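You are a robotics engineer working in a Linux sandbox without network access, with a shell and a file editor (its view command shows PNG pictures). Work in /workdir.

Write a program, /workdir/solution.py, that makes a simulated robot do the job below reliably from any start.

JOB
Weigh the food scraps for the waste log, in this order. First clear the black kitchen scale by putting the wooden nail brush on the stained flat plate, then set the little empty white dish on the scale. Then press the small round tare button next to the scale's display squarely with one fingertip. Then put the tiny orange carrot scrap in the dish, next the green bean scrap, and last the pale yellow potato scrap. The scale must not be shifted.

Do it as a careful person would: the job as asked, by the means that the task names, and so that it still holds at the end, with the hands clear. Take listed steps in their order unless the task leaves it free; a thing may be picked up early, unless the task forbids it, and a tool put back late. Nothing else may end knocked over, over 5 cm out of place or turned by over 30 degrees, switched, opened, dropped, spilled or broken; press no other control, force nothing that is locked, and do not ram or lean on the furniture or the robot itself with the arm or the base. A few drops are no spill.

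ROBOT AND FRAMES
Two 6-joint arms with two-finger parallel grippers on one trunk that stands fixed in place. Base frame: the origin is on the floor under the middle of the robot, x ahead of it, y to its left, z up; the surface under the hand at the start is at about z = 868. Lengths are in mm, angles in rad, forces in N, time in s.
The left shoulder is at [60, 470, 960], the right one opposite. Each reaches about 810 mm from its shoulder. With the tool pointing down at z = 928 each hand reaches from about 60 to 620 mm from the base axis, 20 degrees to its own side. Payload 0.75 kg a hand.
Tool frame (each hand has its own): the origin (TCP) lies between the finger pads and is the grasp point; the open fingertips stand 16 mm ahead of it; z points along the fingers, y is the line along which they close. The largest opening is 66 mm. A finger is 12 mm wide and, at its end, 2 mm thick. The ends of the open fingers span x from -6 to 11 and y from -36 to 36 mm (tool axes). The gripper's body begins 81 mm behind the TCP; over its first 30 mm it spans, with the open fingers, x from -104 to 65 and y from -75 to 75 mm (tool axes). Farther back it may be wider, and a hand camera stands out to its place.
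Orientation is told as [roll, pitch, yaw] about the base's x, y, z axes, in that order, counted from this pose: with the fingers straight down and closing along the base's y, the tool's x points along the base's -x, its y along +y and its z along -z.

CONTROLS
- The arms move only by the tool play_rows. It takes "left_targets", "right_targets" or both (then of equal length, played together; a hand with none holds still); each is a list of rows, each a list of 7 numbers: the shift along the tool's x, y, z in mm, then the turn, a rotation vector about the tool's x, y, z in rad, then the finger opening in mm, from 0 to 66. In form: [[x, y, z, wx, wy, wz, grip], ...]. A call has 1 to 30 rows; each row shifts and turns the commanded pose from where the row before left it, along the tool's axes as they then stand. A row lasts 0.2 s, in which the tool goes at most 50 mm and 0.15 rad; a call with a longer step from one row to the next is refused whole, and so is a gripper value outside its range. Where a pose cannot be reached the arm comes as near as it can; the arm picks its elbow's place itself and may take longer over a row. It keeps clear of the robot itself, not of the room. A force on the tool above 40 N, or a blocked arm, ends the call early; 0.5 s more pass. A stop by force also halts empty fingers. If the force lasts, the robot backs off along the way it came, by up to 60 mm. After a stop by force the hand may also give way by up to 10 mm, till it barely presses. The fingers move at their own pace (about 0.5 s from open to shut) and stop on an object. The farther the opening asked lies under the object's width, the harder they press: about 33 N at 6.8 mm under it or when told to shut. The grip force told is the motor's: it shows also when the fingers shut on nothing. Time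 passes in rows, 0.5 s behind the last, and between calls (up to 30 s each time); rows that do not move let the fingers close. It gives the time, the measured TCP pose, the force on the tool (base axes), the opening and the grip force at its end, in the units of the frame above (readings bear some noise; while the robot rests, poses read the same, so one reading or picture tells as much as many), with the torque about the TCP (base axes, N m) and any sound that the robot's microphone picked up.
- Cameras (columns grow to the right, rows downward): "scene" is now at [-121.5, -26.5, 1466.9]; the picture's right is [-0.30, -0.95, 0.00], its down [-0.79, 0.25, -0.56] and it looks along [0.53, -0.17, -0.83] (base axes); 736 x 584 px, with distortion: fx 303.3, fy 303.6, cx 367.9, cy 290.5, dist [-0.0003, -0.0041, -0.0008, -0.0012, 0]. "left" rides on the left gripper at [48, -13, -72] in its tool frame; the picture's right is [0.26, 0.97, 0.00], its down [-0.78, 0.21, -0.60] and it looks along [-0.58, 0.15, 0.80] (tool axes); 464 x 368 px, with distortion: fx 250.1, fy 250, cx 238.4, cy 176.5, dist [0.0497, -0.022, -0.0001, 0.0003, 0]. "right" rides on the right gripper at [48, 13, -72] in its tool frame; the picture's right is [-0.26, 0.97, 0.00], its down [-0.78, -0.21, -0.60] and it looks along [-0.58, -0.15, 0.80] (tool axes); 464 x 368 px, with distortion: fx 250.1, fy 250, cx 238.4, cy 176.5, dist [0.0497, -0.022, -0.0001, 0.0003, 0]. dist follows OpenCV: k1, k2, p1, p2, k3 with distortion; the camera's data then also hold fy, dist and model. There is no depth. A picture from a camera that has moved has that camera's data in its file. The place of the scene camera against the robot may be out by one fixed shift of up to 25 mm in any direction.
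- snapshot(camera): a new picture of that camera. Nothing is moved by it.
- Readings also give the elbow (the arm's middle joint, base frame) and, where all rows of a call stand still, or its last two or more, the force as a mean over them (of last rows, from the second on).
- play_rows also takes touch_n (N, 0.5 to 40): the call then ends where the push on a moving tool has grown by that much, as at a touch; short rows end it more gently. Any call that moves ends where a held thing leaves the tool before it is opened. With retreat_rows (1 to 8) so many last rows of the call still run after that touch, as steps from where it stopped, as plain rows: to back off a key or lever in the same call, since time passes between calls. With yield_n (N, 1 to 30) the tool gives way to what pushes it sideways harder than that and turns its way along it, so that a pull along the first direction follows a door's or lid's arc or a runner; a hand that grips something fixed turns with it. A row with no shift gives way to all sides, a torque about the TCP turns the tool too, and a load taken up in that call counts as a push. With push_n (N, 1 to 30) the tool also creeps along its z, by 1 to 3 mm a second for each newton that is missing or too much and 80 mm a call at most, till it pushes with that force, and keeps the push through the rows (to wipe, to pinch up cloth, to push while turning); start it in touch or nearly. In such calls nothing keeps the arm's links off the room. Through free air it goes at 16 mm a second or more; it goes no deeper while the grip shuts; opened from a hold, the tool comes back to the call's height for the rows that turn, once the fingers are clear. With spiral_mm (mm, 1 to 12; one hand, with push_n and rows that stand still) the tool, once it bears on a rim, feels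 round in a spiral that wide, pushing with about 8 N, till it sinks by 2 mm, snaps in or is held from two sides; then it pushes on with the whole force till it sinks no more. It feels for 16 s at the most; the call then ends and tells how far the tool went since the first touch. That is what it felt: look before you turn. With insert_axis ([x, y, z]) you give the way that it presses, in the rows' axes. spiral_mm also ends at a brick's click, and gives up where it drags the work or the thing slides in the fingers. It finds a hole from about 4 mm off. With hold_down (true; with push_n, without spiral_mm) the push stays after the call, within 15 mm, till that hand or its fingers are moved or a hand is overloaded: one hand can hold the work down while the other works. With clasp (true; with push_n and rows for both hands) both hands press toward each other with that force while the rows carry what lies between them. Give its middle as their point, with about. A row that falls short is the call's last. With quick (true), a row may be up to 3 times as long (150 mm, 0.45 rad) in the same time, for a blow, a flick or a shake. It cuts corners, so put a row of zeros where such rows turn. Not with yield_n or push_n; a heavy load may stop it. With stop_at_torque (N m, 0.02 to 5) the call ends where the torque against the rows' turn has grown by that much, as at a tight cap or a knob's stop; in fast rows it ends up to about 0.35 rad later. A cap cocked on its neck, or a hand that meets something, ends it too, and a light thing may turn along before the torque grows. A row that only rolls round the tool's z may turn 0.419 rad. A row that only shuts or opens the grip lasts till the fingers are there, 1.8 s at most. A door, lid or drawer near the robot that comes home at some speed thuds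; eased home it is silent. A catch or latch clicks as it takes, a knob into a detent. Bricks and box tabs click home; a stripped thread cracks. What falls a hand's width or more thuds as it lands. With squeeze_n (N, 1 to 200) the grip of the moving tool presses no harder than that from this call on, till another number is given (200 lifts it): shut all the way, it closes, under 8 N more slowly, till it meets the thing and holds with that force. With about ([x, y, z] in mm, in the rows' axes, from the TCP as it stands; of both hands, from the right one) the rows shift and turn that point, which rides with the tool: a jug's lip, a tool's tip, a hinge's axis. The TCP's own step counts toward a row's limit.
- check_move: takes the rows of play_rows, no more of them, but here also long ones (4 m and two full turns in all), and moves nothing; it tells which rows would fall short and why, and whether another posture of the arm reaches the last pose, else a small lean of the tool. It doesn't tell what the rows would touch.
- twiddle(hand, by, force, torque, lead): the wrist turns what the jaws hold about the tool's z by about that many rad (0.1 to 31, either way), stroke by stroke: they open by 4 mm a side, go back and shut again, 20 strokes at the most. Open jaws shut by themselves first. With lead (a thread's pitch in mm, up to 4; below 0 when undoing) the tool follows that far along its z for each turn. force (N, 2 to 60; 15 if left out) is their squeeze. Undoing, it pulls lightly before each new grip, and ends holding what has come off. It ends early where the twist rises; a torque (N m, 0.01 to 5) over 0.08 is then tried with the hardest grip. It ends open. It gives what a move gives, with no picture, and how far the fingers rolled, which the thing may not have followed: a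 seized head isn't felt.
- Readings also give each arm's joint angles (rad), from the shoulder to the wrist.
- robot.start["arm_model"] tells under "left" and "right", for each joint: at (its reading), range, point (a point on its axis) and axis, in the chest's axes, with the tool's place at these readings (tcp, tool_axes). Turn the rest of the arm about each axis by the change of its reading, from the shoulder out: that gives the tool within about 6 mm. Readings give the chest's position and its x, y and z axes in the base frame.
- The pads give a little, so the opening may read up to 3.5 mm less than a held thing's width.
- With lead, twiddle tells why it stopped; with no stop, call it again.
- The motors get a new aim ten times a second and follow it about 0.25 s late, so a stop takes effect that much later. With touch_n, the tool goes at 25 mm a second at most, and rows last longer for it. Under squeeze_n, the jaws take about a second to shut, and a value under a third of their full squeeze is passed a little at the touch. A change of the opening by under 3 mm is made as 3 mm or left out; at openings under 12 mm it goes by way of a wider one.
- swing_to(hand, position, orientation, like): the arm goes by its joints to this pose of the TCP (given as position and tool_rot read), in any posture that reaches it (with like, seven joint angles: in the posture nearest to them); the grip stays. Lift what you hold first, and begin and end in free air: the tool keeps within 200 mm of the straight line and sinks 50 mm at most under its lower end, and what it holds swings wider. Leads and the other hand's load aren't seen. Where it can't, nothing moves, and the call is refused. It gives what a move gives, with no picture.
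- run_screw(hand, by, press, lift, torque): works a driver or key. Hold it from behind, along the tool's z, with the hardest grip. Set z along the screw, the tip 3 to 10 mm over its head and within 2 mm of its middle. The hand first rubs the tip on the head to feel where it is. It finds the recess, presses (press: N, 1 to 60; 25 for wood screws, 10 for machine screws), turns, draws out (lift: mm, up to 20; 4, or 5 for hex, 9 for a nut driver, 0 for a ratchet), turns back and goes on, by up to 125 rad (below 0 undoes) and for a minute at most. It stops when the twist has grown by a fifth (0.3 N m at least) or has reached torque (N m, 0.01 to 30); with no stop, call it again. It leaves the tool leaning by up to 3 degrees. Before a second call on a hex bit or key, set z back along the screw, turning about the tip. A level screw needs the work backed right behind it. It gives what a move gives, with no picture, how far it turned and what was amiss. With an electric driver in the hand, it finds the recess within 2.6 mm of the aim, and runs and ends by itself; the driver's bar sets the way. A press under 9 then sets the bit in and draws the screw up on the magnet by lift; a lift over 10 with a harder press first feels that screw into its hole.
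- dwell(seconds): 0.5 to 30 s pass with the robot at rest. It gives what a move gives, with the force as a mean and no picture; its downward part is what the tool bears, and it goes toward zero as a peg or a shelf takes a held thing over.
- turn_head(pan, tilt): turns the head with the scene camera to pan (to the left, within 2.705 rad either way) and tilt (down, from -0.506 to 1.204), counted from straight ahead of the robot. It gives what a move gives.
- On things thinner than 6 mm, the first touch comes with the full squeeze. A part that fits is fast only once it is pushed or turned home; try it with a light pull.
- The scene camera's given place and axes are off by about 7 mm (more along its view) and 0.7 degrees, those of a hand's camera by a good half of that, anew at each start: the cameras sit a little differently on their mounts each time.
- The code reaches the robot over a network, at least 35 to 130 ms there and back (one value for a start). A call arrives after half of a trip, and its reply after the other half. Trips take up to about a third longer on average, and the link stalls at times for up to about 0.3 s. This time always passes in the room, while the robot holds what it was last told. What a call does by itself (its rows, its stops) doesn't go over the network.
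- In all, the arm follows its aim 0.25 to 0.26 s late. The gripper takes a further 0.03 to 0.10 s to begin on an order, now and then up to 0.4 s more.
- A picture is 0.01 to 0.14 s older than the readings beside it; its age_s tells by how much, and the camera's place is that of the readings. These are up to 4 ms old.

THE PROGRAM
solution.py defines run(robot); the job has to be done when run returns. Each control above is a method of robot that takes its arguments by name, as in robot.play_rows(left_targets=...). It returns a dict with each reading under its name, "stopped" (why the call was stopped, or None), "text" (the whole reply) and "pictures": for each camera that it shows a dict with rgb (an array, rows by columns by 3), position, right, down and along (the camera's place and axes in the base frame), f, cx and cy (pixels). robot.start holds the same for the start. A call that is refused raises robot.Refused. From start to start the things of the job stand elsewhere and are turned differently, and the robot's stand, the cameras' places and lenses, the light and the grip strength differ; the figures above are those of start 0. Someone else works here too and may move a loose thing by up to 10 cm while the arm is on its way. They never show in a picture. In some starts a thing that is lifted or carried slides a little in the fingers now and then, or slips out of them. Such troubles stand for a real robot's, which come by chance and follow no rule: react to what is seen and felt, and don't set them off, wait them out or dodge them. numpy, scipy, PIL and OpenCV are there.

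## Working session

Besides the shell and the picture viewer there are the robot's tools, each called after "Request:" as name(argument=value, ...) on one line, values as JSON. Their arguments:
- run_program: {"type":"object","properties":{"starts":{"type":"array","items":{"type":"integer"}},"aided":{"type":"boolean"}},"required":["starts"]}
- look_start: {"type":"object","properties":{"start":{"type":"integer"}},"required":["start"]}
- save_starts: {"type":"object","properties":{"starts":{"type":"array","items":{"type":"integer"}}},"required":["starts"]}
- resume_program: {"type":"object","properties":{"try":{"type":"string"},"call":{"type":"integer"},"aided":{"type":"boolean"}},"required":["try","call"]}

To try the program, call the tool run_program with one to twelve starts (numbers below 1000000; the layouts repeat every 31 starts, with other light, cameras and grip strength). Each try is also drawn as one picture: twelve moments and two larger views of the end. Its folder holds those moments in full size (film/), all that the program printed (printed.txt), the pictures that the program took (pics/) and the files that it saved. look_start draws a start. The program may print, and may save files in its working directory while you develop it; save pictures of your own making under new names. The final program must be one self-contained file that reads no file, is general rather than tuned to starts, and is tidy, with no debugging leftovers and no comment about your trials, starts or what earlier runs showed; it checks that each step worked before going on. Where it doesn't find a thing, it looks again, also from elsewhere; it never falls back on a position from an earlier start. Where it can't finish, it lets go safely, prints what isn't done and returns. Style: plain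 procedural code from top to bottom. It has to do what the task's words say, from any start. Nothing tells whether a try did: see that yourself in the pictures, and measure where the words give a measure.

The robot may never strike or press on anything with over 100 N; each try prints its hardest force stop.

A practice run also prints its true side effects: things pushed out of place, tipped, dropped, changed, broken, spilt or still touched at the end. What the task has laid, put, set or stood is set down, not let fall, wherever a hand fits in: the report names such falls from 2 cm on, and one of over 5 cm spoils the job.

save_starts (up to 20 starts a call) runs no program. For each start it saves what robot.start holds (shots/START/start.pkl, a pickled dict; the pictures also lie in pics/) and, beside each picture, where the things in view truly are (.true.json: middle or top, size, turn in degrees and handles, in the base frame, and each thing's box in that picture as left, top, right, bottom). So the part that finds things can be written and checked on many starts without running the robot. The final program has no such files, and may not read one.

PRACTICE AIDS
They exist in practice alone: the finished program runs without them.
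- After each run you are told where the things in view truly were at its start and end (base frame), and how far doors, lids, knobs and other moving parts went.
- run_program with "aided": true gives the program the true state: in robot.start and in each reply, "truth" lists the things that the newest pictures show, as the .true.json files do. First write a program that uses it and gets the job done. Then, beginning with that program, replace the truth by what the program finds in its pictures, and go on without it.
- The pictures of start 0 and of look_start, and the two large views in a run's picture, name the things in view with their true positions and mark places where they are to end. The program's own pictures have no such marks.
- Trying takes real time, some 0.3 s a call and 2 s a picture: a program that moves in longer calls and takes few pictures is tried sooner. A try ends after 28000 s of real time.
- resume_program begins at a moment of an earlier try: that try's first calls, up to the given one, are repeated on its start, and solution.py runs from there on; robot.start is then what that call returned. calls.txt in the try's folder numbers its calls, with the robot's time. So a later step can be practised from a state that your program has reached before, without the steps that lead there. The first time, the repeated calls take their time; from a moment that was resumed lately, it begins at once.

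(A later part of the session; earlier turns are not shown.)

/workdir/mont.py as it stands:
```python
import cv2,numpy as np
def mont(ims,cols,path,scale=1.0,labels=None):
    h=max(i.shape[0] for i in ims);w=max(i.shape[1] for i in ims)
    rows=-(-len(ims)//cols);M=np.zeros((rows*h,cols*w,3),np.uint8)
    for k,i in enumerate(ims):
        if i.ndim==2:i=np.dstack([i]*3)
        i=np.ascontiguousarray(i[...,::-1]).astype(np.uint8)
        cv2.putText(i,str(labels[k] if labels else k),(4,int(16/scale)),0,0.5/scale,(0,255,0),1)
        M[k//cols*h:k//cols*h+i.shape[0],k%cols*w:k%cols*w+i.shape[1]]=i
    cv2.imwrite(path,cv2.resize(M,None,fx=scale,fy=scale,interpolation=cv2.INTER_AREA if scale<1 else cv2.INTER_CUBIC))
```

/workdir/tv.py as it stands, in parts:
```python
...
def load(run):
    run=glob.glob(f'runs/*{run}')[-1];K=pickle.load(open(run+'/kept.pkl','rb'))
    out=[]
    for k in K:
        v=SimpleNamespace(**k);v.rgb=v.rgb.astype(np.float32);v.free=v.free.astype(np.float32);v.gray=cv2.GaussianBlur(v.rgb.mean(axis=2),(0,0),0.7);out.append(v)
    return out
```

Request:
run_program(starts=[31,33,36,37,38,39,42,43,45,47,49,51], aided=true)

```text
start 31: the program ran to its end; ended at 389 s after 274 calls; force stops 0; side effects: none; picture: runs/025_start31/film.png
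truly, at the start (base frame, mm): nail brush middle [342.0, -137.0, 903.0], turned -86.0 degrees; used plate middle [640.0, -128.0, 878.0], turned 53.0 degrees; tablet dish middle [407.0, 52.0, 883.0], turned -166.0 degrees; kitchen scale pan top [342.0, -137.0, 886.0], turned -86.0 degrees; kitchen scale tare button middle [242.0, -199.0, 887.0], slid to -0.0 (shut 0.0, open 2.0); carrot scrap middle [324.0, -388.0, 871.0], turned 53.0 degrees; bean scrap middle [388.0, -303.0, 871.0], turned 76.0 degrees; potato scrap middle [405.0, -484.0, 871.0], turned 180.0 degrees; kitchen scale middle [324.0, -138.0, 877.0], turned -86.0 degrees; dial middle [290.0, -454.0, 916.0], turned to 0.0 degrees (shut 0.0, open 355.0); kitchen timer middle [290.0, -454.0, 885.0], turned -90.0 degrees
truly, at the end (base frame, mm): nail brush middle [630.0, -127.0, 891.0], turned -151.0 degrees; used plate middle [640.0, -128.0, 878.0], turned 53.0 degrees; tablet dish middle [348.0, -123.0, 901.0], turned -179.0 degrees; kitchen scale pan top [342.0, -137.0, 886.0], turned -86.0 degrees; kitchen scale tare button middle [242.0, -199.0, 887.0], slid to -0.0 (shut 0.0, open 2.0); carrot scrap middle [348.0, -103.0, 897.0], turned 51.0 degrees; bean scrap middle [365.0, -126.0, 897.0], turned 54.0 degrees; potato scrap middle [339.0, -134.0, 897.0], turned -132.0 degrees; kitchen scale middle [324.0, -138.0, 877.0], turned -86.0 degrees; dial middle [290.0, -454.0, 916.0], turned to 0.0 degrees (shut 0.0, open 355.0); kitchen timer middle [290.0, -454.0, 885.0], turned -90.0 degrees
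truly, parts that move: kitchen scale tare button slides from 0 (shut) to 2 (open) mm: -0 at the start, -0 to 2.1 on the way, -0 at the end; dial turns from 0 (shut) to 355 (open) degrees: 0 at the start, 0 to 0 on the way, 0 at the end; top bench drawer unit drawer slides from 0 (shut) to 475 (open) mm: 0 at the start, 0 to 0 on the way, 0 at the end; second bench drawer unit drawer slides from 0 (shut) to 475 (open) mm: 0 at the start, 0 to 0 on the way, 0 at the end; red stop button slides from 0 (shut) to 4 (open) mm: -0 at the start, -0 to -0 on the way, -0 at the end; green wash button slides from 0 (shut) to 4 (open) mm: -0 at the start, -0 to -0 on the way, -0 at the end; belt switch turns from 0 (shut) to 50 (open) degrees: 0 at the start, 0 to 0 on the way, 0 at the end; left bench cupboard door turns from 0 (shut) to 108 (open) degrees: 0 at the start, 0 to 0 on the way, 0 at the end
Done: the brush is on the plate, the scale is tared and the three scraps are in the dish.

start 33: the program ran to its end; ended at 395 s after 262 calls; force stops 0; side effects: none; picture: runs/025_start33/film.png
truly, at the start (base frame, mm): nail brush middle [379.0, -49.0, 903.0], turned -101.0 degrees; used plate middle [645.0, -64.0, 878.0], turned -177.0 degrees; tablet dish middle [408.0, 195.0, 883.0], turned -35.0 degrees; kitchen scale pan top [379.0, -49.0, 886.0], turned -101.0 degrees; kitchen scale tare button middle [266.0, -82.0, 887.0], slid to -0.0 (shut 0.0, open 2.0); carrot scrap middle [393.0, -317.0, 871.0], turned -114.0 degrees; potato scrap middle [448.0, -238.0, 871.0], turned -76.0 degrees; kitchen scale middle [361.0, -45.0, 877.0], turned -101.0 degrees; dial middle [290.0, -371.0, 916.0], turned to 0.0 degrees (shut 0.0, open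 355.0); kitchen timer middle [290.0, -371.0, 885.0], turned -90.0 degrees; top bench drawer unit drawer middle [468.0, 150.0, 744.0], slid to 0.0 (shut 0.0, open 475.0); fork middle [749.0, -476.0, 890.0], turned 20.0 degrees
truly, at the end (base frame, mm): nail brush middle [639.0, -67.0, 891.0], turned -148.0 degrees; used plate middle [645.0, -64.0, 878.0], turned -177.0 degrees; tablet dish middle [389.0, -49.0, 901.0], turned -48.0 degrees; kitchen scale pan top [379.0, -49.0, 886.0], turned -101.0 degrees; kitchen scale tare button middle [266.0, -82.0, 887.0], slid to -0.0 (shut 0.0, open 2.0); kitchen scale middle [361.0, -45.0, 877.0], turned -101.0 degrees; dial middle [290.0, -371.0, 916.0], turned to 0.0 degrees (shut 0.0, open 355.0); kitchen timer middle [290.0, -371.0, 885.0], turned -90.0 degrees
truly, parts that move: kitchen scale tare button slides from 0 (shut) to 2 (open) mm: -0 at the start, -0 to 2 on the way, -0 at the end; dial turns from 0 (shut) to 355 (open) degrees: 0 at the start, 0 to 0 on the way, 0 at the end; top bench drawer unit drawer slides from 0 (shut) to 475 (open) mm: 0 at the start, 0 to 0 on the way, 0 at the end; second bench drawer unit drawer slides from 0 (shut) to 475 (open) mm: 0 at the start, 0 to 0 on the way, 0 at the end; red stop button slides from 0 (shut) to 4 (open) mm: -0 at the start, -0 to -0 on the way, -0 at the end; green wash button slides from 0 (shut) to 4 (open) mm: -0 at the start, -0 to -0 on the way, -0 at the end; belt switch turns from 0 (shut) to 50 (open) degrees: 0 at the start, 0 to 0 on the way, 0 at the end; left bench cupboard door turns from 0 (shut) to 108 (open) degrees: 0 at the start, 0 to 0 on the way, 0 at the end
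Done: the brush is on the plate, the scale is tared and the three scraps are in the dish.

start 36: the program ran to its end; ended at 544 s after 323 calls; force stops 0; side effects: peel was dropped, not set down; carrot scrap was let fall 6 cm into its place; picture: runs/025_start36/film.png
truly, at the start (base frame, mm): nail brush middle [330.0, 20.0, 903.0], turned -84.0 degrees; used plate middle [583.0, 60.0, 878.0], turned 94.0 degrees; tablet dish middle [395.0, 315.0, 883.0], turned 175.0 degrees; kitchen scale pan top [330.0, 20.0, 886.0], turned -84.0 degrees; kitchen scale tare button middle [233.0, -46.0, 887.0], slid to -0.0 (shut 0.0, open 2.0); carrot scrap middle [340.0, -125.0, 871.0], turned -26.0 degrees; bean scrap middle [364.0, -207.0, 871.0], turned -109.0 degrees; potato scrap middle [394.0, -224.0, 871.0], turned -65.0 degrees; kitchen scale middle [312.0, 18.0, 877.0], turned -84.0 degrees; dial middle [290.0, -233.0, 916.0], turned to 0.0 degrees (shut 0.0, open 355.0); kitchen timer middle [290.0, -233.0, 885.0], turned -90.0 degrees; top bench drawer unit drawer middle [468.0, 200.0, 744.0], slid to 0.0 (shut 0.0, open 475.0)
truly, at the end (base frame, mm): nail brush middle [596.0, 62.0, 891.0], turned -40.0 degrees; used plate middle [583.0, 60.0, 878.0], turned 94.0 degrees; tablet dish middle [335.0, 27.0, 901.0], turned 149.0 degrees; kitchen scale pan top [330.0, 21.0, 886.0], turned -83.0 degrees; kitchen scale tare button middle [233.0, -46.0, 887.0], slid to -0.0 (shut 0.0, open 2.0); bean scrap middle [364.0, -207.0, 871.0], turned -109.0 degrees; potato scrap middle [394.0, -224.0, 871.0], turned -65.0 degrees; kitchen scale middle [312.0, 18.0, 877.0], turned -83.0 degrees; dial middle [290.0, -233.0, 916.0],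 turned to 0.0 degrees (shut 0.0, open 355.0); kitchen timer middle [290.0, -233.0, 885.0], turned -90.0 degrees
truly, parts that move: kitchen scale tare button slides from 0 (shut) to 2 (open) mm: -0 at the start, -0 to 2 on the way, -0 at the end; dial turns from 0 (shut) to 355 (open) degrees: 0 at the start, 0 to 0 on the way, 0 at the end; top bench drawer unit drawer slides from 0 (shut) to 475 (open) mm: 0 at the start, 0 to 0 on the way, 0 at the end; second bench drawer unit drawer slides from 0 (shut) to 475 (open) mm: 0 at the start, 0 to 0 on the way, 0 at the end; red stop button slides from 0 (shut) to 4 (open) mm: -0 at the start, -0 to -0 on the way, -0 at the end; green wash button slides from 0 (shut) to 4 (open) mm: -0 at the start, -0 to -0 on the way, -0 at the end; belt switch turns from 0 (shut) to 50 (open) degrees: 0 at the start, 0 to 0 on the way, 0 at the end; left bench cupboard door turns from 0 (shut) to 108 (open) degrees: 0 at the start, 0 to 0 on the way, 0 at the end
Stopped: the carrot scrap does not get into the dish. Not done: carrot scrap in the dish, bean scrap in the dish, potato scrap in the dish, last check.

start 37: the program ran to its end; ended at 531 s after 371 calls; force stops 0; side effects: none; picture: runs/025_start37/film.png
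truly, at the start (base frame, mm): nail brush middle [312.0, 66.0, 903.0], turned -103.0 degrees; used plate middle [581.0, 73.0, 878.0], turned 92.0 degrees; tablet dish middle [311.0, 296.0, 883.0], turned -17.0 degrees; kitchen scale pan top [312.0, 66.0, 886.0], turned -103.0 degrees; kitchen scale tare button middle [198.0, 35.0, 887.0], slid to -0.0 (shut 0.0, open 2.0); carrot scrap middle [343.0, -73.0, 871.0], turned -178.0 degrees; bean scrap middle [441.0, -193.0, 871.0], turned 105.0 degrees; potato scrap middle [393.0, -133.0, 871.0], turned -114.0 degrees; kitchen scale middle [294.0, 70.0, 877.0], turned -103.0 degrees; dial middle [290.0, -209.0, 916.0], turned to 0.0 degrees (shut 0.0, open 355.0); kitchen timer middle [290.0, -209.0, 885.0], turned -90.0 degrees; top bench drawer unit drawer middle [468.0, 200.0, 744.0], slid to 0.0 (shut 0.0, open 475.0)
truly, at the end (base frame, mm): nail brush middle [586.0, 82.0, 891.0], turned -35.0 degrees; used plate middle [581.0, 73.0, 878.0], turned 92.0 degrees; tablet dish middle [322.0, 73.0, 901.0], turned -27.0 degrees; kitchen scale pan top [312.0, 66.0, 886.0], turned -103.0 degrees; kitchen scale tare button middle [198.0, 35.0, 887.0], slid to -0.0 (shut 0.0, open 2.0); carrot scrap middle [340.0, 82.0, 897.0], turned -117.0 degrees; bean scrap middle [318.0, 66.0, 897.0], turned 63.0 degrees; potato scrap middle [319.0, 96.0, 897.0], turned -113.0 degrees; kitchen scale middle [294.0, 70.0, 877.0], turned -103.0 degrees; dial middle [290.0, -209.0, 916.0], turned to 0.0 degrees (shut 0.0, open 355.0); kitchen timer middle [290.0, -209.0, 885.0], turned -90.0 degrees
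truly, parts that move: kitchen scale tare button slides from 0 (shut) to 2 (open) mm: -0 at the start, -0 to 2 on the way, -0 at the end; dial turns from 0 (shut) to 355 (open) degrees: 0 at the start, 0 to 0 on the way, 0 at the end; top bench drawer unit drawer slides from 0 (shut) to 475 (open) mm: 0 at the start, 0 to 0 on the way, 0 at the end; second bench drawer unit drawer slides from 0 (shut) to 475 (open) mm: 0 at the start, 0 to 0 on the way, 0 at the end; red stop button slides from 0 (shut) to 4 (open) mm: -0 at the start, -0 to -0 on the way, -0 at the end; green wash button slides from 0 (shut) to 4 (open) mm: -0 at the start, -0 to -0 on the way, -0 at the end; belt switch turns from 0 (shut) to 50 (open) degrees: 0 at the start, 0 to 0 on the way, 0 at the end; left bench cupboard door turns from 0 (shut) to 108 (open) degrees: 0 at the start, 0 to 0 on the way, 0 at the end
The scale has shifted by 11 mm.
Done: the brush is on the plate, the scale is tared and the three scraps are in the dish.

start 38: the program ran to its end; ended at 379 s after 284 calls; force stops 0; side effects: none; picture: runs/025_start38/film.png
truly, at the start (base frame, mm): nail brush middle [398.0, -182.0, 903.0], turned -93.0 degrees; used plate middle [644.0, -120.0, 878.0], turned -168.0 degrees; tablet dish middle [396.0, 121.0, 883.0], turned 25.0 degrees; kitchen scale pan top [398.0, -182.0, 886.0], turned -93.0 degrees; kitchen scale tare button middle [292.0, -232.0, 887.0], slid to -0.0 (shut 0.0, open 2.0); carrot scrap middle [399.0, -346.0, 871.0], turned -143.0 degrees; bean scrap middle [494.0, -379.0, 871.0], turned -128.0 degrees; potato scrap middle [496.0, -506.0, 871.0], turned 162.0 degrees; kitchen scale middle [380.0, -181.0, 877.0],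 turned -93.0 degrees; dial middle [340.0, -439.0, 916.0], turned to 0.0 degrees (shut 0.0, open 355.0); kitchen timer middle [340.0, -439.0, 885.0], turned -90.0 degrees
truly, at the end (base frame, mm): nail brush middle [651.0, -118.0, 891.0], turned -148.0 degrees; used plate middle [644.0, -120.0, 878.0], turned -168.0 degrees; tablet dish middle [399.0, -181.0, 901.0], turned 52.0 degrees; kitchen scale pan top [398.0, -182.0, 886.0], turned -93.0 degrees; kitchen scale tare button middle [292.0, -232.0, 887.0], slid to -0.0 (shut 0.0, open 2.0); carrot scrap middle [395.0, -163.0, 897.0], turned -133.0 degrees; bean scrap middle [414.0, -183.0, 897.0], turned -139.0 degrees; potato scrap middle [387.0, -192.0, 897.0], turned -136.0 degrees; kitchen scale middle [380.0, -181.0, 877.0], turned -93.0 degrees; dial middle [340.0, -439.0, 916.0], turned to 0.0 degrees (shut 0.0, open 355.0); kitchen timer middle [340.0, -439.0, 885.0], turned -90.0 degrees
truly, parts that move: kitchen scale tare button slides from 0 (shut) to 2 (open) mm: -0 at the start, -0 to 2 on the way, -0 at the end; dial turns from 0 (shut) to 355 (open) degrees: 0 at the start, 0 to 0 on the way, 0 at the end; top bench drawer unit drawer slides from 0 (shut) to 475 (open) mm: 0 at the start, 0 to 0 on the way, 0 at the end; second bench drawer unit drawer slides from 0 (shut) to 475 (open) mm: 0 at the start, 0 to 0 on the way, 0 at the end; red stop button slides from 0 (shut) to 4 (open) mm: -0 at the start, -0 to -0 on the way, -0 at the end; green wash button slides from 0 (shut) to 4 (open) mm: -0 at the start, -0 to -0 on the way, -0 at the end; left bench cupboard door turns from 0 (shut) to 108 (open) degrees: 0 at the start, 0 to 0 on the way, 0 at the end
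Done: the brush is on the plate, the scale is tared and the three scraps are in the dish.

start 39: the program ran to its end; ended at 483 s after 353 calls; force stops 0; side effects: none; picture: runs/025_start39/film.png
truly, at the start (base frame, mm): nail brush middle [366.0, 48.0, 903.0], turned -91.0 degrees; used plate middle [600.0, 66.0, 878.0], turned -90.0 degrees; tablet dish middle [463.0, 270.0, 883.0], turned -61.0 degrees; kitchen scale pan top [366.0, 48.0, 886.0], turned -91.0 degrees; kitchen scale tare button middle [261.0, -5.0, 887.0], slid to -0.0 (shut 0.0, open 2.0); carrot scrap middle [271.0, -61.0, 871.0], turned 161.0 degrees; bean scrap middle [429.0, -194.0, 871.0], turned -40.0 degrees; potato scrap middle [454.0, -287.0, 871.0], turned 106.0 degrees; kitchen scale middle [348.0, 48.0, 877.0], turned -91.0 degrees; dial middle [340.0, -214.0, 916.0], turned to 0.0 degrees (shut 0.0, open 355.0); kitchen timer middle [340.0, -214.0, 885.0], turned -90.0 degrees; top bench drawer unit drawer middle [518.0, 200.0, 744.0], slid to 0.0 (shut 0.0, open 475.0)
truly, at the end (base frame, mm): nail brush middle [610.0, 66.0, 891.0], turned -35.0 degrees; used plate middle [600.0, 66.0, 878.0], turned -90.0 degrees; tablet dish middle [384.0, 41.0, 901.0], turned -87.0 degrees; kitchen scale pan top [366.0, 48.0, 886.0], turned -91.0 degrees; kitchen scale tare button middle [261.0, -5.0, 887.0], slid to -0.0 (shut 0.0, open 2.0); carrot scrap middle [398.0, 43.0, 897.0], turned -131.0 degrees; bean scrap middle [383.0, 43.0, 897.0], turned 73.0 degrees; potato scrap middle [377.0, 63.0, 897.0], turned 81.0 degrees; kitchen scale middle [348.0, 48.0, 877.0], turned -91.0 degrees; dial middle [340.0, -214.0, 916.0], turned to 0.0 degrees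 (shut 0.0, open 355.0); kitchen timer middle [340.0, -214.0, 885.0], turned -90.0 degrees
truly, parts that move: kitchen scale tare button slides from 0 (shut) to 2 (open) mm: -0 at the start, -0 to 2 on the way, -0 at the end; dial turns from 0 (shut) to 355 (open) degrees: 0 at the start, 0 to 0 on the way, 0 at the end; top bench drawer unit drawer slides from 0 (shut) to 475 (open) mm: 0 at the start, 0 to 0 on the way, 0 at the end; second bench drawer unit drawer slides from 0 (shut) to 475 (open) mm: 0 at the start, 0 to 0 on the way, 0 at the end; red stop button slides from 0 (shut) to 4 (open) mm: -0 at the start, -0 to -0 on the way, -0 at the end; green wash button slides from 0 (shut) to 4 (open) mm: -0 at the start, -0 to -0 on the way, -0 at the end; belt switch turns from 0 (shut) to 50 (open) degrees: 0 at the start, 0 to 0 on the way, 0 at the end; third bench drawer unit drawer slides from 0 (shut) to 475 (open) mm: 0 at the start, 0 to 0 on the way, 0 at the end
Done: the brush is on the plate, the scale is tared and the three scraps are in the dish.

start 42: the program ran to its end; ended at 435 s after 323 calls; force stops 0; side effects: none; picture: runs/025_start42/film.png
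truly, at the start (base frame, mm): nail brush middle [298.0, 0.0, 903.0], turned -90.0 degrees; used plate middle [582.0, 39.0, 878.0], turned 40.0 degrees; tablet dish middle [320.0, 211.0, 883.0], turned 25.0 degrees; kitchen scale pan top [298.0, 0.0, 886.0], turned -90.0 degrees; kitchen scale tare button middle [194.0, -55.0, 887.0], slid to -0.0 (shut 0.0, open 2.0); carrot scrap middle [306.0, -226.0, 871.0], turned 145.0 degrees; bean scrap middle [272.0, -183.0, 871.0], turned 72.0 degrees; potato scrap middle [460.0, -314.0, 871.0], turned -49.0 degrees; kitchen scale middle [280.0, 0.0, 877.0], turned -90.0 degrees; dial middle [240.0, -280.0, 916.0], turned to 0.0 degrees (shut 0.0, open 355.0); kitchen timer middle [240.0, -280.0, 885.0], turned -90.0 degrees; top bench drawer unit drawer middle [468.0, 200.0, 744.0], slid to 0.0 (shut 0.0, open 475.0)
truly, at the end (base frame, mm): nail brush middle [586.0, 43.0, 891.0], turned -39.0 degrees; used plate middle [582.0, 39.0, 878.0], turned 40.0 degrees; tablet dish middle [287.0, 12.0, 901.0], turned 5.0 degrees; kitchen scale pan top [298.0, 0.0, 886.0], turned -90.0 degrees; kitchen scale tare button middle [194.0, -55.0, 887.0], slid to -0.0 (shut 0.0, open 2.0); carrot scrap middle [312.0, 18.0, 897.0], turned 156.0 degrees; bean scrap middle [282.0, 1.0, 897.0], turned 63.0 degrees; potato scrap middle [285.0, 30.0, 897.0], turned 58.0 degrees; kitchen scale middle [280.0, 0.0, 877.0], turned -90.0 degrees; dial middle [240.0, -280.0, 916.0], turned to 0.0 degrees (shut 0.0, open 355.0); kitchen timer middle [240.0, -280.0, 885.0], turned -90.0 degrees
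truly, parts that move: kitchen scale tare button slides from 0 (shut) to 2 (open) mm: -0 at the start, -0 to 2 on the way, -0 at the end; dial turns from 0 (shut) to 355 (open) degrees: 0 at the start, 0 to 0 on the way, 0 at the end; top bench drawer unit drawer slides from 0 (shut) to 475 (open) mm: 0 at the start, 0 to 0 on the way, 0 at the end; second bench drawer unit drawer slides from 0 (shut) to 475 (open) mm: 0 at the start, 0 to 0 on the way, 0 at the end; red stop button slides from 0 (shut) to 4 (open) mm: -0 at the start, -0 to -0 on the way, -0 at the end; green wash button slides from 0 (shut) to 4 (open) mm: -0 at the start, -0 to -0 on the way, -0 at the end; belt switch turns from 0 (shut) to 50 (open) degrees: 0 at the start, 0 to 0 on the way, 0 at the end; left bench cupboard door turns from 0 (shut) to 108 (open) degrees: 0 at the start, 0 to 0 on the way, 0 at the end
The scale has shifted by 7 mm.
The scale has shifted by 7 mm.
The scale has shifted by 10 mm.
The scale has shifted by 11 mm.
Done: the brush is on the plate, the scale is tared and the three scraps are in the dish.

start 43: the program ran to its end; ended at 495 s after 361 calls; force stops 0; side effects: none; picture: runs/025_start43/film.png
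truly, at the start (base frame, mm): nail brush middle [398.0, 52.0, 903.0], turned -90.0 degrees; used plate middle [651.0, 65.0, 878.0], turned 74.0 degrees; tablet dish middle [401.0, 289.0, 883.0], turned -74.0 degrees; kitchen scale pan top [398.0, 52.0, 886.0], turned -90.0 degrees; kitchen scale tare button middle [294.0, -3.0, 887.0], slid to -0.0 (shut 0.0, open 2.0); carrot scrap middle [337.0, -62.0, 871.0], turned 53.0 degrees; bean scrap middle [440.0, -203.0, 871.0], turned 93.0 degrees; potato scrap middle [461.0, -68.0, 871.0], turned 32.0 degrees; kitchen scale middle [380.0, 52.0, 877.0], turned -90.0 degrees; dial middle [340.0, -228.0, 916.0], turned to 0.0 degrees (shut 0.0, open 355.0); kitchen timer middle [340.0, -228.0, 885.0], turned -90.0 degrees; top bench drawer unit drawer middle [518.0, 200.0, 744.0], slid to 0.0 (shut 0.0, open 475.0)
truly, at the end (base frame, mm): nail brush middle [643.0, 75.0, 891.0], turned -35.0 degrees; used plate middle [651.0, 65.0, 878.0], turned 74.0 degrees; tablet dish middle [388.0, 63.0, 901.0], turned -100.0 degrees; kitchen scale pan top [398.0, 52.0, 886.0], turned -90.0 degrees; kitchen scale tare button middle [294.0, -3.0, 887.0], slid to -0.0 (shut 0.0, open 2.0); carrot scrap middle [408.0, 70.0, 897.0], turned 63.0 degrees; bean scrap middle [389.0, 54.0, 896.0], turned 54.0 degrees; potato scrap middle [380.0, 80.0, 897.0], turned 62.0 degrees; kitchen scale middle [380.0, 52.0, 877.0], turned -90.0 degrees; dial middle [340.0, -228.0, 916.0], turned to 0.0 degrees (shut 0.0, open 355.0); kitchen timer middle [340.0, -228.0, 885.0], turned -90.0 degrees
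truly, parts that move: kitchen scale tare button slides from 0 (shut) to 2 (open) mm: -0 at the start, -0 to 2 on the way, -0 at the end; dial turns from 0 (shut) to 355 (open) degrees: 0 at the start, 0 to 0 on the way, 0 at the end; top bench drawer unit drawer slides from 0 (shut) to 475 (open) mm: 0 at the start, 0 to 0 on the way, 0 at the end; second bench drawer unit drawer slides from 0 (shut) to 475 (open) mm: 0 at the start, 0 to 0 on the way, 0 at the end; red stop button slides from 0 (shut) to 4 (open) mm: -0 at the start, -0 to -0 on the way, -0 at the end; green wash button slides from 0 (shut) to 4 (open) mm: -0 at the start, -0 to -0 on the way, -0 at the end; belt switch turns from 0 (shut) to 50 (open) degrees: 0 at the start, 0 to 0 on the way, 0 at the end; main switch turns from 0 (shut) to 90 (open) degrees: 0 at the start, 0 to 0 on the way, 0 at the end
Done: the brush is on the plate, the scale is tared and the three scraps are in the dish.

start 45: the program ran to its end; ended at 418 s after 317 calls; force stops 0; side effects: none; picture: runs/025_start45/film.png
truly, at the start (base frame, mm): nail brush middle [337.0, 56.0, 903.0], turned -86.0 degrees; used plate middle [550.0, 83.0, 878.0], turned -90.0 degrees; tablet dish middle [358.0, 293.0, 883.0], turned 27.0 degrees; kitchen scale pan top [337.0, 56.0, 886.0], turned -86.0 degrees; kitchen scale tare button middle [237.0, -6.0, 887.0], slid to -0.0 (shut 0.0, open 2.0); carrot scrap middle [209.0, -91.0, 871.0], turned 8.0 degrees; bean scrap middle [406.0, -188.0, 871.0], turned 133.0 degrees; potato scrap middle [345.0, -195.0, 871.0], turned 111.0 degrees; kitchen scale middle [319.0, 55.0, 877.0], turned -86.0 degrees; dial middle [290.0, -197.0, 916.0], turned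 to 0.0 degrees (shut 0.0, open 355.0); kitchen timer middle [290.0, -197.0, 885.0], turned -90.0 degrees; top bench drawer unit drawer middle [468.0, 200.0, 744.0], slid to 0.0 (shut 0.0, open 475.0)
truly, at the end (base frame, mm): nail brush middle [550.0, 82.0, 891.0], turned -39.0 degrees; used plate middle [550.0, 83.0, 878.0], turned -90.0 degrees; tablet dish middle [328.0, 53.0, 901.0], turned -3.0 degrees; kitchen scale pan top [337.0, 56.0, 886.0], turned -86.0 degrees; kitchen scale tare button middle [237.0, -6.0, 887.0], slid to -0.0 (shut 0.0, open 2.0); carrot scrap middle [347.0, 58.0, 897.0], turned 65.0 degrees; bean scrap middle [322.0, 45.0, 897.0], turned -116.0 degrees; potato scrap middle [331.0, 77.0, 897.0], turned 173.0 degrees; kitchen scale middle [319.0, 55.0, 877.0], turned -86.0 degrees; dial middle [290.0, -197.0, 916.0], turned to 0.0 degrees (shut 0.0, open 355.0); kitchen timer middle [290.0, -197.0, 885.0], turned -90.0 degrees
truly, parts that move: kitchen scale tare button slides from 0 (shut) to 2 (open) mm: -0 at the start, -0 to 2 on the way, -0 at the end; dial turns from 0 (shut) to 355 (open) degrees: 0 at the start, 0 to 0 on the way, 0 at the end; top bench drawer unit drawer slides from 0 (shut) to 475 (open) mm: 0 at the start, 0 to 0 on the way, 0 at the end; second bench drawer unit drawer slides from 0 (shut) to 475 (open) mm: 0 at the start, 0 to 0 on the way, 0 at the end; red stop button slides from 0 (shut) to 4 (open) mm: -0 at the start, -0 to -0 on the way, -0 at the end; green wash button slides from 0 (shut) to 4 (open) mm: -0 at the start, -0 to -0 on the way, -0 at the end; belt switch turns from 0 (shut) to 50 (open) degrees: 0 at the start, 0 to 0 on the way, 0 at the end; left bench cupboard door turns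 from 0 (shut) to 108 (open) degrees: 0 at the start, 0 to 0 on the way, 0 at the end
Done: the brush is on the plate, the scale is tared and the three scraps are in the dish.

start 47: the program ran to its end; ended at 386 s after 268 calls; force stops 0; side effects: none; picture: runs/025_start47/film.png
truly, at the start (base frame, mm): nail brush middle [348.0, 31.0, 903.0], turned -90.0 degrees; used plate middle [577.0, 48.0, 878.0], turned -84.0 degrees; tablet dish middle [377.0, 286.0, 883.0], turned 157.0 degrees; kitchen scale pan top [348.0, 31.0, 886.0], turned -90.0 degrees; kitchen scale tare button middle [244.0, -24.0, 887.0], slid to -0.0 (shut 0.0, open 2.0); carrot scrap middle [329.0, -89.0, 871.0], turned -149.0 degrees; bean scrap middle [454.0, -88.0, 871.0], turned -157.0 degrees; potato scrap middle [387.0, -236.0, 871.0], turned -178.0 degrees; kitchen scale middle [330.0, 31.0, 877.0], turned -90.0 degrees; dial middle [290.0, -249.0, 916.0], turned to 0.0 degrees (shut 0.0, open 355.0); kitchen timer middle [290.0, -249.0, 885.0], turned -90.0 degrees; top bench drawer unit drawer middle [468.0, 200.0, 744.0], slid to 0.0 (shut 0.0, open 475.0)
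truly, at the end (base frame, mm): nail brush middle [586.0, 59.0, 891.0], turned -40.0 degrees; used plate middle [577.0, 48.0, 878.0], turned -84.0 degrees; tablet dish middle [356.0, 30.0, 901.0], turned 134.0 degrees; kitchen scale pan top [348.0, 31.0, 886.0], turned -90.0 degrees; kitchen scale tare button middle [244.0, -24.0, 887.0], slid to -0.0 (shut 0.0, open 2.0); carrot scrap middle [375.0, 35.0, 897.0], turned -117.0 degrees; bean scrap middle [350.0, 18.0, 897.0], turned -117.0 degrees; potato scrap middle [352.0, 49.0, 897.0], turned -119.0 degrees; kitchen scale middle [330.0, 31.0, 877.0], turned -90.0 degrees; dial middle [290.0, -249.0, 916.0], turned to 0.0 degrees (shut 0.0, open 355.0); kitchen timer middle [290.0, -249.0, 885.0], turned -90.0 degrees
truly, parts that move: kitchen scale tare button slides from 0 (shut) to 2 (open) mm: -0 at the start, -0 to 2 on the way, -0 at the end; dial turns from 0 (shut) to 355 (open) degrees: 0 at the start, 0 to 0 on the way, 0 at the end; top bench drawer unit drawer slides from 0 (shut) to 475 (open) mm: 0 at the start, 0 to 0 on the way, 0 at the end; second bench drawer unit drawer slides from 0 (shut) to 475 (open) mm: 0 at the start, 0 to 0 on the way, 0 at the end; red stop button slides from 0 (shut) to 4 (open) mm: -0 at the start, -0 to -0 on the way, -0 at the end; green wash button slides from 0 (shut) to 4 (open) mm: -0 at the start, -0 to -0 on the way, -0 at the end; belt switch turns from 0 (shut) to 50 (open) degrees: 0 at the start, 0 to 0 on the way, 0 at the end; left bench cupboard door turns from 0 (shut) to 108 (open) degrees: 0 at the start, 0 to 0 on the way, 0 at the end
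Done: the brush is on the plate, the scale is tared and the three scraps are in the dish.

start 49: the program ran to its end; ended at 496 s after 363 calls; force stops 0; side effects: none; picture: runs/025_start49/film.png
truly, at the start (base frame, mm): nail brush middle [398.0, 20.0, 903.0], turned -90.0 degrees; used plate middle [621.0, 44.0, 878.0], turned 91.0 degrees; tablet dish middle [461.0, 270.0, 883.0], turned -98.0 degrees; kitchen scale pan top [398.0, 20.0, 886.0], turned -90.0 degrees; kitchen scale tare button middle [294.0, -35.0, 887.0], slid to -0.0 (shut 0.0, open 2.0); carrot scrap middle [438.0, -149.0, 871.0], turned 62.0 degrees; bean scrap middle [466.0, -190.0, 871.0], turned -30.0 degrees; potato scrap middle [498.0, -280.0, 871.0], turned 123.0 degrees; kitchen scale middle [380.0, 20.0, 877.0], turned -90.0 degrees; dial middle [340.0, -260.0, 916.0], turned to 0.0 degrees (shut 0.0, open 355.0); kitchen timer middle [340.0, -260.0, 885.0], turned -90.0 degrees; top bench drawer unit drawer middle [518.0, 150.0, 744.0], slid to 0.0 (shut 0.0, open 475.0)
truly, at the end (base frame, mm): nail brush middle [626.0, 57.0, 891.0], turned -37.0 degrees; used plate middle [621.0, 44.0, 878.0], turned 91.0 degrees; tablet dish middle [395.0, 25.0, 901.0], turned -123.0 degrees; kitchen scale pan top [398.0, 20.0, 886.0], turned -90.0 degrees; kitchen scale tare button middle [294.0, -35.0, 887.0], slid to -0.0 (shut 0.0, open 2.0); carrot scrap middle [417.0, 32.0, 897.0], turned 55.0 degrees; bean scrap middle [399.0, 20.0, 897.0], turned 59.0 degrees; potato scrap middle [389.0, 44.0, 897.0], turned -115.0 degrees; kitchen scale middle [380.0, 20.0, 877.0], turned -90.0 degrees; dial middle [340.0, -260.0, 916.0], turned to 0.0 degrees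 (shut 0.0, open 355.0); kitchen timer middle [340.0, -260.0, 885.0], turned -90.0 degrees
truly, parts that move: kitchen scale tare button slides from 0 (shut) to 2 (open) mm: -0 at the start, -0 to 2 on the way, -0 at the end; dial turns from 0 (shut) to 355 (open) degrees: 0 at the start, 0 to 0 on the way, 0 at the end; top bench drawer unit drawer slides from 0 (shut) to 475 (open) mm: 0 at the start, 0 to 0 on the way, 0 at the end; second bench drawer unit drawer slides from 0 (shut) to 475 (open) mm: 0 at the start, 0 to 0 on the way, 0 at the end; red stop button slides from 0 (shut) to 4 (open) mm: -0 at the start, -0 to -0 on the way, -0 at the end; green wash button slides from 0 (shut) to 4 (open) mm: -0 at the start, -0 to -0 on the way, -0 at the end; belt switch turns from 0 (shut) to 50 (open) degrees: 0 at the start, 0 to 0 on the way, 0 at the end; left bench cupboard door turns from 0 (shut) to 108 (open) degrees: 0 at the start, 0 to 0 on the way, 0 at the end
Done: the brush is on the plate, the scale is tared and the three scraps are in the dish.

start 51: the program ran to its end; ended at 432 s after 293 calls; force stops 0; side effects: none; picture: runs/025_start51/film.png
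truly, at the start (base frame, mm): nail brush middle [354.0, 56.0, 903.0], turned -96.0 degrees; used plate middle [647.0, 77.0, 878.0], turned -163.0 degrees; tablet dish middle [367.0, 299.0, 883.0], turned 126.0 degrees; kitchen scale pan top [354.0, 56.0, 886.0], turned -96.0 degrees; kitchen scale tare button middle [245.0, 12.0, 887.0], slid to -0.0 (shut 0.0, open 2.0); carrot scrap middle [346.0, -166.0, 871.0], turned 143.0 degrees; bean scrap middle [335.0, -114.0, 871.0], turned -129.0 degrees; potato scrap middle [427.0, -238.0, 871.0], turned -133.0 degrees; kitchen scale middle [336.0, 58.0, 877.0], turned -96.0 degrees; dial middle [290.0, -232.0, 916.0], turned to 0.0 degrees (shut 0.0, open 355.0); kitchen timer middle [290.0, -232.0, 885.0], turned -90.0 degrees; top bench drawer unit drawer middle [468.0, 200.0, 744.0], slid to 0.0 (shut 0.0, open 475.0)
truly, at the end (base frame, mm): nail brush middle [631.0, 83.0, 891.0], turned -34.0 degrees; used plate middle [647.0, 77.0, 878.0], turned -163.0 degrees; tablet dish middle [353.0, 51.0, 901.0], turned 96.0 degrees; kitchen scale pan top [354.0, 56.0, 886.0], turned -96.0 degrees; kitchen scale tare button middle [245.0, 12.0, 887.0], slid to -0.0 (shut 0.0, open 2.0); carrot scrap middle [369.0, 55.0, 897.0], turned -122.0 degrees; bean scrap middle [348.0, 43.0, 897.0], turned -105.0 degrees; potato scrap middle [349.0, 68.0, 897.0], turned -122.0 degrees; kitchen scale middle [336.0, 58.0, 877.0], turned -96.0 degrees; dial middle [290.0, -232.0, 916.0], turned to 0.0 degrees (shut 0.0, open 355.0); kitchen timer middle [290.0, -232.0, 885.0], turned -90.0 degrees
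truly, parts that move: kitchen scale tare button slides from 0 (shut) to 2 (open) mm: -0 at the start, -0 to 2 on the way, -0 at the end; dial turns from 0 (shut) to 355 (open) degrees: 0 at the start, 0 to 0 on the way, 0 at the end; top bench drawer unit drawer slides from 0 (shut) to 475 (open) mm: 0 at the start, 0 to 0 on the way, 0 at the end; second bench drawer unit drawer slides from 0 (shut) to 475 (open) mm: 0 at the start, 0 to 0 on the way, 0 at the end; red stop button slides from 0 (shut) to 4 (open) mm: -0 at the start, -0 to -0 on the way, -0 at the end; green wash button slides from 0 (shut) to 4 (open) mm: -0 at the start, -0 to -0 on the way, -0 at the end; belt switch turns from 0 (shut) to 50 (open) degrees: 0 at the start, 0 to 0 on the way, 0 at the end; main switch turns from 0 (shut) to 90 (open) degrees: 0 at the start, 0 to 0 on the way, 0 at the end
Done: the brush is on the plate, the scale is tared and the three scraps are in the dish.
```

```bash
cd /workdir; python3 brief.py 025 | cut -c1-1300; grep "^0" runs/025_start36/log.txt | sed -n '/ text /,$p' | cut -c1-220 | head -40
```

```text
025_start31 BP right [95.2 30. ] | bg 35.00 | DP left | carried t1 | set t1 | #92 heard: click | text 28.50 | SP r sl-10./0. room 13.31 | zf -2.41 | off [-2.7 1.2] [-3.4 0.8] | zf 0.10 | off [1.2 0.5] [0.4 0.1] | pinch 10.40 | SP r sl0./0. room 48.55 | zf -0.37 | off [-0.9 1. ] [-1.3 0.9] | pinch 8.80 | SP r sl0./0. room 20.00 | zf 0.17 | off [-0.2 -0.7] [-0.2 -1. ] | pinch 9.80

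025_start33 BP right [78.5 40. ] | bg 35.30 | DP left | #52 dish still None | DP left | carried t4 | set t10 | #110 heard: click | text 28.50 | SP r sl0./10. room 21.26 | zf -3.20 | off [-0.3 -1. ] [-1. -1.] | pinch 9.50 | SP r sl0./10. room 8.31 | zf 0.11 | off [-0.7 -1. ] [-0.1 -1. ] | pinch 9.00 | SP r sl0./0. room 43.81 | zf -0.21 | off [ 0.2 -0.4] [-0.4 -0.4] | pinch 10.40

025_start36 BP left [-85. 35.] | #20 brush seen None | BP left [-94.8 35. ] | bg 34.90 | DP left | carried t3 | set t4 | #103 heard: click | text 28.50 | SP r sl0./20. room 26.76 | zf -3.80 | off [-0.6 0.4] [-0.4 0.2] | pinch 10.10 | #139 SLIP z946.7 | tie (0.56 2.66 [-0.5 14.6]) | SP r sl0./10. room 5.06 | zf -17.62 | tie (0.63 3.25 [0.2 1.8]) | SP r sl10./10. room 6.59 | zf -18.84 | tie (0.63 2.89 [-0.1 1. ]) | SP r sl10./10. room 7.10 | zf -18.64 | tie (0.61 2.37 [0.3 1.5]) | SP r sl0./10. room 5.21 | zf -17.49 | tie (0.63 3.04 [-0. 0.8]) | SP r sl0./10. room 5.34 | zf -17.50 | tie (0.63 3.25 [-0.4 1.4]) | SP r sl10./10. room 7.08 | zf -18.55 | tie (0.63 2.99 [0. 1.2]) | SP r sl10./10. room 7.12 | zf -18.57 | tie (0.63 2.86 [-0.1 1.1]) | SP r sl0./10. room 5.61 | zf -17.60 | tie (0.60 2.21 [0.2 1.2]) | SP r sl0./10. room 5.89 | zf -17.31

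025_start37 BP left [-104. 30.] | bg 35.00 | DP left | #55 dish still None | DP left | #65 dish still None | DP left | carried t2 | set t3 | #121 heard: click | text 28.00 | SP r sl0./20. room 13.11 | zf -1.68 | off [-0.8 2.1] [-1.1 1.6] | pinch 9.40 | SP r sl0./20. room 39.00 | zf 0.92 | off [-0.4 -1. ] [-0.6 -1. ] | pinch 9.40 | SP r sl0./20. room 24.80 | #255 scrap seen 0 None | SP r sl-28./20. room 16.64 | zf -2.44 | off [0.2 1.1] [0.2 1.2] | pinch 9.40 | #294 SLIP z926.3 | SP r sl-10./20. room 10.08 | zf 1.42 | off [1.1 0.8] [1.2 0.7] | pinch 9.80

025_start38 BP right [87.2 35. ] | bg 35.00 | DP right | #52 notouch | #57 SLIP z947.2 | carried t1 | set t1 | DP right | #75 notouch | carried t8 | set t1 | #119 heard: click | text 28.50 | SP r sl0./0. room 20.00 | zf -1.00 | off [ 0. -0.7] [-1.1 -1.1] | pinch 10.10 | SP r sl0./0. room 62.24 | zf -0.35 | off [-0.1 -2.6] [-1.5 -2.6] | pinch 9.40 | SP r sl0./0. room 68.90 | zf -0.45 | off [ 0.1 -2.4] [-0.5 -3.3] | pinch 9.90

025_start39 BP left [-92.7 40. ] | #20 brush seen None | BP left [-89.5 40. ] | bg 35.30 | DP left | carried t5 | set t0 | #107 heard: click | text 28.50 | tie (0.32 1.48 [ 2.5 -0.8]) | SP l sl10./10. room 4.58 | zf -0.08 | off [1.5 1.5] [0.8 2.2] | pinch 16.20 | SP r sl-10./20. room 13.84 | zf -1.78 | off [1.3 0.2] [1.4 0.9] | pinch 9.40 | SP r sl0./20. room 39.00 | zf -0.55 | off [-2.7 -1.6] [-2.7 -1.6] | zf -0.08 | off [ 2.5 -0.1] [2.5 0.1] | zf -0.13 | off [-1.9 0.7] [-2. 1.2] | pinch 10.10

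025_start42 BP left [-89.9 40. ] | BP left [-91.1 40. ] | bg 35.00 | DP left | carried t4 | set t0 | #109 heard: click | text 28.00 | SP r sl-10./10. room 12.78 | zf -2.24 | off [0.7 1.6] [0.2 1.4] | pinch 16.30 | SP r sl0./0. room 20.00 | zf -0.40 | off [1.1 0.8] [0.5 0.2] | pinch 9.50 | SP r sl0./10. room 110.17 | zf 0.71 | off [2.6 0.2] [ 3. -0.1] | zf 0.09 | off [ 0.5 -1.5] [ 0.9 -1.7] | pinch 10.30

025_start43 BP left [-90.2 40. ] | bg 35.00 | DP left | carried t2 | set t2 | #94 heard: click | text 28.00 | tie (0.54 -0.92 [-2.9 -0.7]) | SP r sl35./28. room 4.80 | zf 1.79 | off [15. -1.2] [13.8 -1.5] | zf 0.39 | off [-0.6 1.7] [-1.9 1.6] | pinch 9.90 | SP r sl0./20. room 8.60 | zf -4.55 | off [-3. 0.6] [-3. 0.8] | zf 0.24 | off [-0.5 1.4] [-0.5 1.5] | pinch 1.90 | SP r sl0./20. room 13.43 | zf -0.36 | off [ 0.1 -0.8] [ 0.5 -1. ] | pinch 8.40 | SP r sl10./28. room 5.34 | zf 1.52 | off [0.3 0.5] [0.1 0.8] | pinch 9.30

025_start45 BP left [-87.1 20. ] | bg 35.10 | DP left | carried t3 | set t3 | #90 heard: click | text 28.50 | SP r sl0./20. room 22.00 | zf -3.12 | off [-1.1 2.3] [-1.4 1.7] | pinch 10.00 | SP r sl0./10. room 27.83 | zf -1.33 | off [0.2 1.9] [-0. 1.8] | pinch 9.50 | SP r sl-35./20. room 4.90 | zf -2.66 | off [-1.1 -1.2] [-1.5 -2.2] | pinch 16.00

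025_start47 BP left [-89.8 35. ] | #20 brush seen None | BP left [-83.8 35. ] | bg 35.00 | DP left | carried t1 | set t3 | #109 heard: click | text 28.50 | SP r sl0./20. room 7.36 | zf -2.44 | off [0.7 1.8] [0.6 2.3] | pinch 9.80 | SP r sl0./10. room 13.63 | zf 0.59 | off [-0.1 -1. ] [-0.1 -0.6] | pinch 8.10 | SP r sl0./20. room 18.54 | zf -0.39 | off [ 0.6 -1.2] [ 0.6 -0.8] | pinch 9.80

025_start49 BP left [-88.6 40. ] | #18 brush seen None | BP left [-94.6 40. ] | bg 35.20 | DP left | carried t6 | set t0 | #105 heard: click | text 28.50 | SP r sl0./20. room 14.60 | zf -2.58 | off [-0.5 -1.6] [-0.5 -1.8] | pinch 9.50 | SP r sl0./20. room 39.00 | zf -0.03 | off [2.4 0.3] [2.9 0.3] | zf 0.09 | off [-3.3 1.1] [-2.9 1.2] | zf 0.10 | off [-1.5 0.9] [-1.4 0.9] | pinch 9.40 | #227 SLIP z947.9 | SP r sl-20./20. room 8.99 | zf -0.68 | off [ 2.9 -1.7] [ 2.6 -1.7] | zf -0.11 | off [-0.8 2.1] [-1.1 1.9] | pinch 9.70 | SP r sl0./20. room 39.00 | zf 0.89 | off [1.9 2.6] [2.3 2.2] | pinch 10.10

025_start51 BP left [-95.1 40. ] | bg 35.00 | DP left | carried t5 | set t9 | #94 heard: click | text 28.00 | SP r sl0./20. room 7.12 | zf -3.33 | off [-0.4 2.5] [-0.7 2.4] | pinch 9.00 | SP r sl0./20. room 23.40 | zf 0.06 | off [ 1.3 -1.1] [ 1.2 -1.2] | pinch 0.00 | SP r sl0./20. room 37.25 | zf 0.04 | off [-0.9 -0.2] [-1.3 0.5] | pinch 9.60 | SP r sl0./20. room 39.00 | zf -0.19 | off [-1.3 -1.9] [-1.8 -1.8] | pinch 9.60

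0 #112 177s text 28.50 
0 #115 185s dish e[3.1 1.3] 886.00 off pan 11.11 
0 #116 185s dish e[3.5 1.2] 886.00 off pan 11.40 
0 #117 185s scraps carrot e[1.4 1.8] 0.58 145.86 
0 #119 194s nearby [('carrot', 'e[ 9.5 -9.6]', 157), ('bean', 'e[19.8 -7.3]', 84), ('potato', 'e[21.7 -4.5]', 124)] 
0 #119 194s scrap plan right [-22.8 157.2   0.   20. ] reach 108.62 39.47 room 26.76 6.64 
0 #122 199s scrap seen 20 (e[  7.2 -11.5] (16.67 11.16) 25.96 0.69) 
0 #124 201s scrap seen 0 (e[  6.6 -11.8] (16.51 11.30) 25.77 0.69) 
0 #133 209s touch right at 887.8 in 892.00 870.00 steps [ 0.3  1.6  1.4  2.2  1.6  0.2 -0.   0.1] trail 10.82 push 16.30 5.70 
0 #133 209s z fix -3.80 5.61 
0 #135 210s off [-0.6  0.4] [-0.4  0.2] (15.49 10.85) 
0 #136 212s pinch 10.10 
0 #137 212s way [array([342.5,  32.4, 947.9])] 
0 #139 218s play right 25 [350.5 -60.4 946.7] [0. 0. 0.] [-2.8, -4.9, -2.2] 0.40 stopped in row 10 (right hand): the held thing left the tool; the commanded pose is now the measured one 
0 #144 226s in dish [] true [] 
0 #146 232s dish e[3.4 1.3] 886.00 off pan 11.29 
0 #147 232s scraps carrot e[-12.2   0.6] 0.42 45.76 
0 #150 241s tie (0.56 2.66 [-0.5 14.6]) 
0 #150 241s nearby [('carrot', 'e[6.7 4.2]', 59)] 
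0 #150 241s scrap plan right [59.3 59.3  0.  10. ] reach 19.72 14.38 room 5.06 5.92 
0 #153 247s scrap seen 20 (e[7.6 3.6] (15.35 10.70) 24.45 0.63) 
0 #155 250s scrap seen 0 (e[7.5 2.7] (15.71 10.73) 24.47 0.64) 
0 #160 254s touch right at 901.7 in 892.00 870.00 steps [-0.   0.1 -0.  -0.1] trail 19.79 push 20.90 inf 
0 #160 254s z fix -17.62 1.81 
0 #165 265s dish e[3.1 1.3] 886.00 off pan 11.16 
0 #166 265s scraps carrot e[-12.2   0.6] 0.42 45.76 
0 #170 276s tie (0.63 3.25 [0.2 1.8]) 
0 #170 276s nearby [('carrot', 'e[7.  4.2]', 63)] 
0 #170 276s scrap plan right [63.1 63.1 10.  10. ] reach 53.33 15.06 room 6.59 5.92 
0 #173 282s scrap seen 20 (e[8.5 4.1] (16.03 11.12) 24.30 0.63) 
0 #175 285s scrap seen 0 (e[8.1 3. ] (16.41 10.80) 24.52 0.64) 
0 #180 290s touch right at 904.1 in 893.20 871.20 steps [-0. -0. -0. -0.] trail 20.32 push 17.70 inf 
0 #180 290s z fix -18.84 1.81 
0 #185 300s dish e[3.3 1.5] 886.00 off pan 11.39 
0 #186 300s scraps carrot e[-12.2   0.6] 0.41 45.76 
0 #190 311s tie (0.63 2.89 [-0.1  1. ]) 
0 #190 311s nearby [('carrot', 'e[7.1 4.5]', 71)] 
0 #190 311s scrap plan right [70.5 70.5 10.  10. ] reach 51.80 14.64 room 7.10 5.92 
0 #193 317s scrap seen 20 (e[8.6 3.9] (16.57 11.09) 24.42 0.64) 
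0 #195 320s scrap seen 0 (e[8.4 3. ] (16.32 10.96) 24.45 0.64) 
```

```bash
cd /workdir && python3 - <<'E'
import pickle,glob,numpy as np,cv2
from mont import mont
ims=[];lab=[]
K=pickle.load(open('runs/025_start36/kept.pkl','rb'))
idx=[i for i,k in enumerate(K) if 146<=k['n']<=156 or 170<=k['n']<=176]
for i in idx:
    k=K[i];im=k['rgb'].copy()
    if k['cam']=='scene': im=cv2.resize(im[220:404,250:482],None,fx=2,fy=2)
    ims.append(im);lab.append(f"{i} {k['fn']}")
t=K[idx[2]]['truth'];s=t['kitchen scale'];a=np.radians(s['yaw']+90)
for n in ('carrot scrap','tablet dish'):
    d=np.subtract(t[n]['centre'],s['centre'])[:2];print(n,np.round([d@[np.cos(a),np.sin(a)],d@[-np.sin(a),np.cos(a)]],1),t[n])
mont(ims,4,'v/a.png',1.0,lab)
E
grep "^0" runs/025_start36/log.txt | head -8 | cut -c1-200
```

```text
carrot scrap [ 76.3 -87.5] {'name': 'carrot scrap', 'centre': [397.0, -61.0, 871.0], 'size': [17.0, 11.0, 6.0], 'yaw': 59.0, 'tilt': 161, 'foot_top_z': [866.0, 876.0]}
tablet dish [23.7  5.6] {'name': 'tablet dish', 'centre': [335.0, 26.0, 901.0], 'size': [130.0, 128.0, 30.0], 'yaw': 149.0, 'tilt': 0, 'foot_top_z': [886.0, 916.0]}
0 #4 10s scale [298.7  20.1] 5.63 2.83 0.98 
0 #6 16s mount left 1.00 [ 3.2 -2.  -4.4] [ 0.   0.1 -0.1] 
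0 #8 19s adopt left q 0.96 share 0.77 lean [-2.8  0.3  0. ] shift [-14.4   1.6   3.7] vs truth [-1.1 -0.5  3.7] dyaw 9.36 
0 #11 28s mount right 1.00 [-1.1 -2.8 -6. ] [ 0.3 -0.3  0.3] 
0 #13 31s adopt right q 1.00 share 0.90 lean [3.2 2.3 0. ] shift [ -5.6 -15.3   5.6] vs truth [  7.8 -17.3   5.6] dyaw 11.72 
0 #16 37s plate e[ 7.8 -3.7] brush e[5.8 2.2] apart 257.19 
0 #16 37s brush plan left [-85.  35.] 4 11.67 
0 #18 44s brush seen (e[-4.3 -2. ] 97.81 887.55 0.96) 
```

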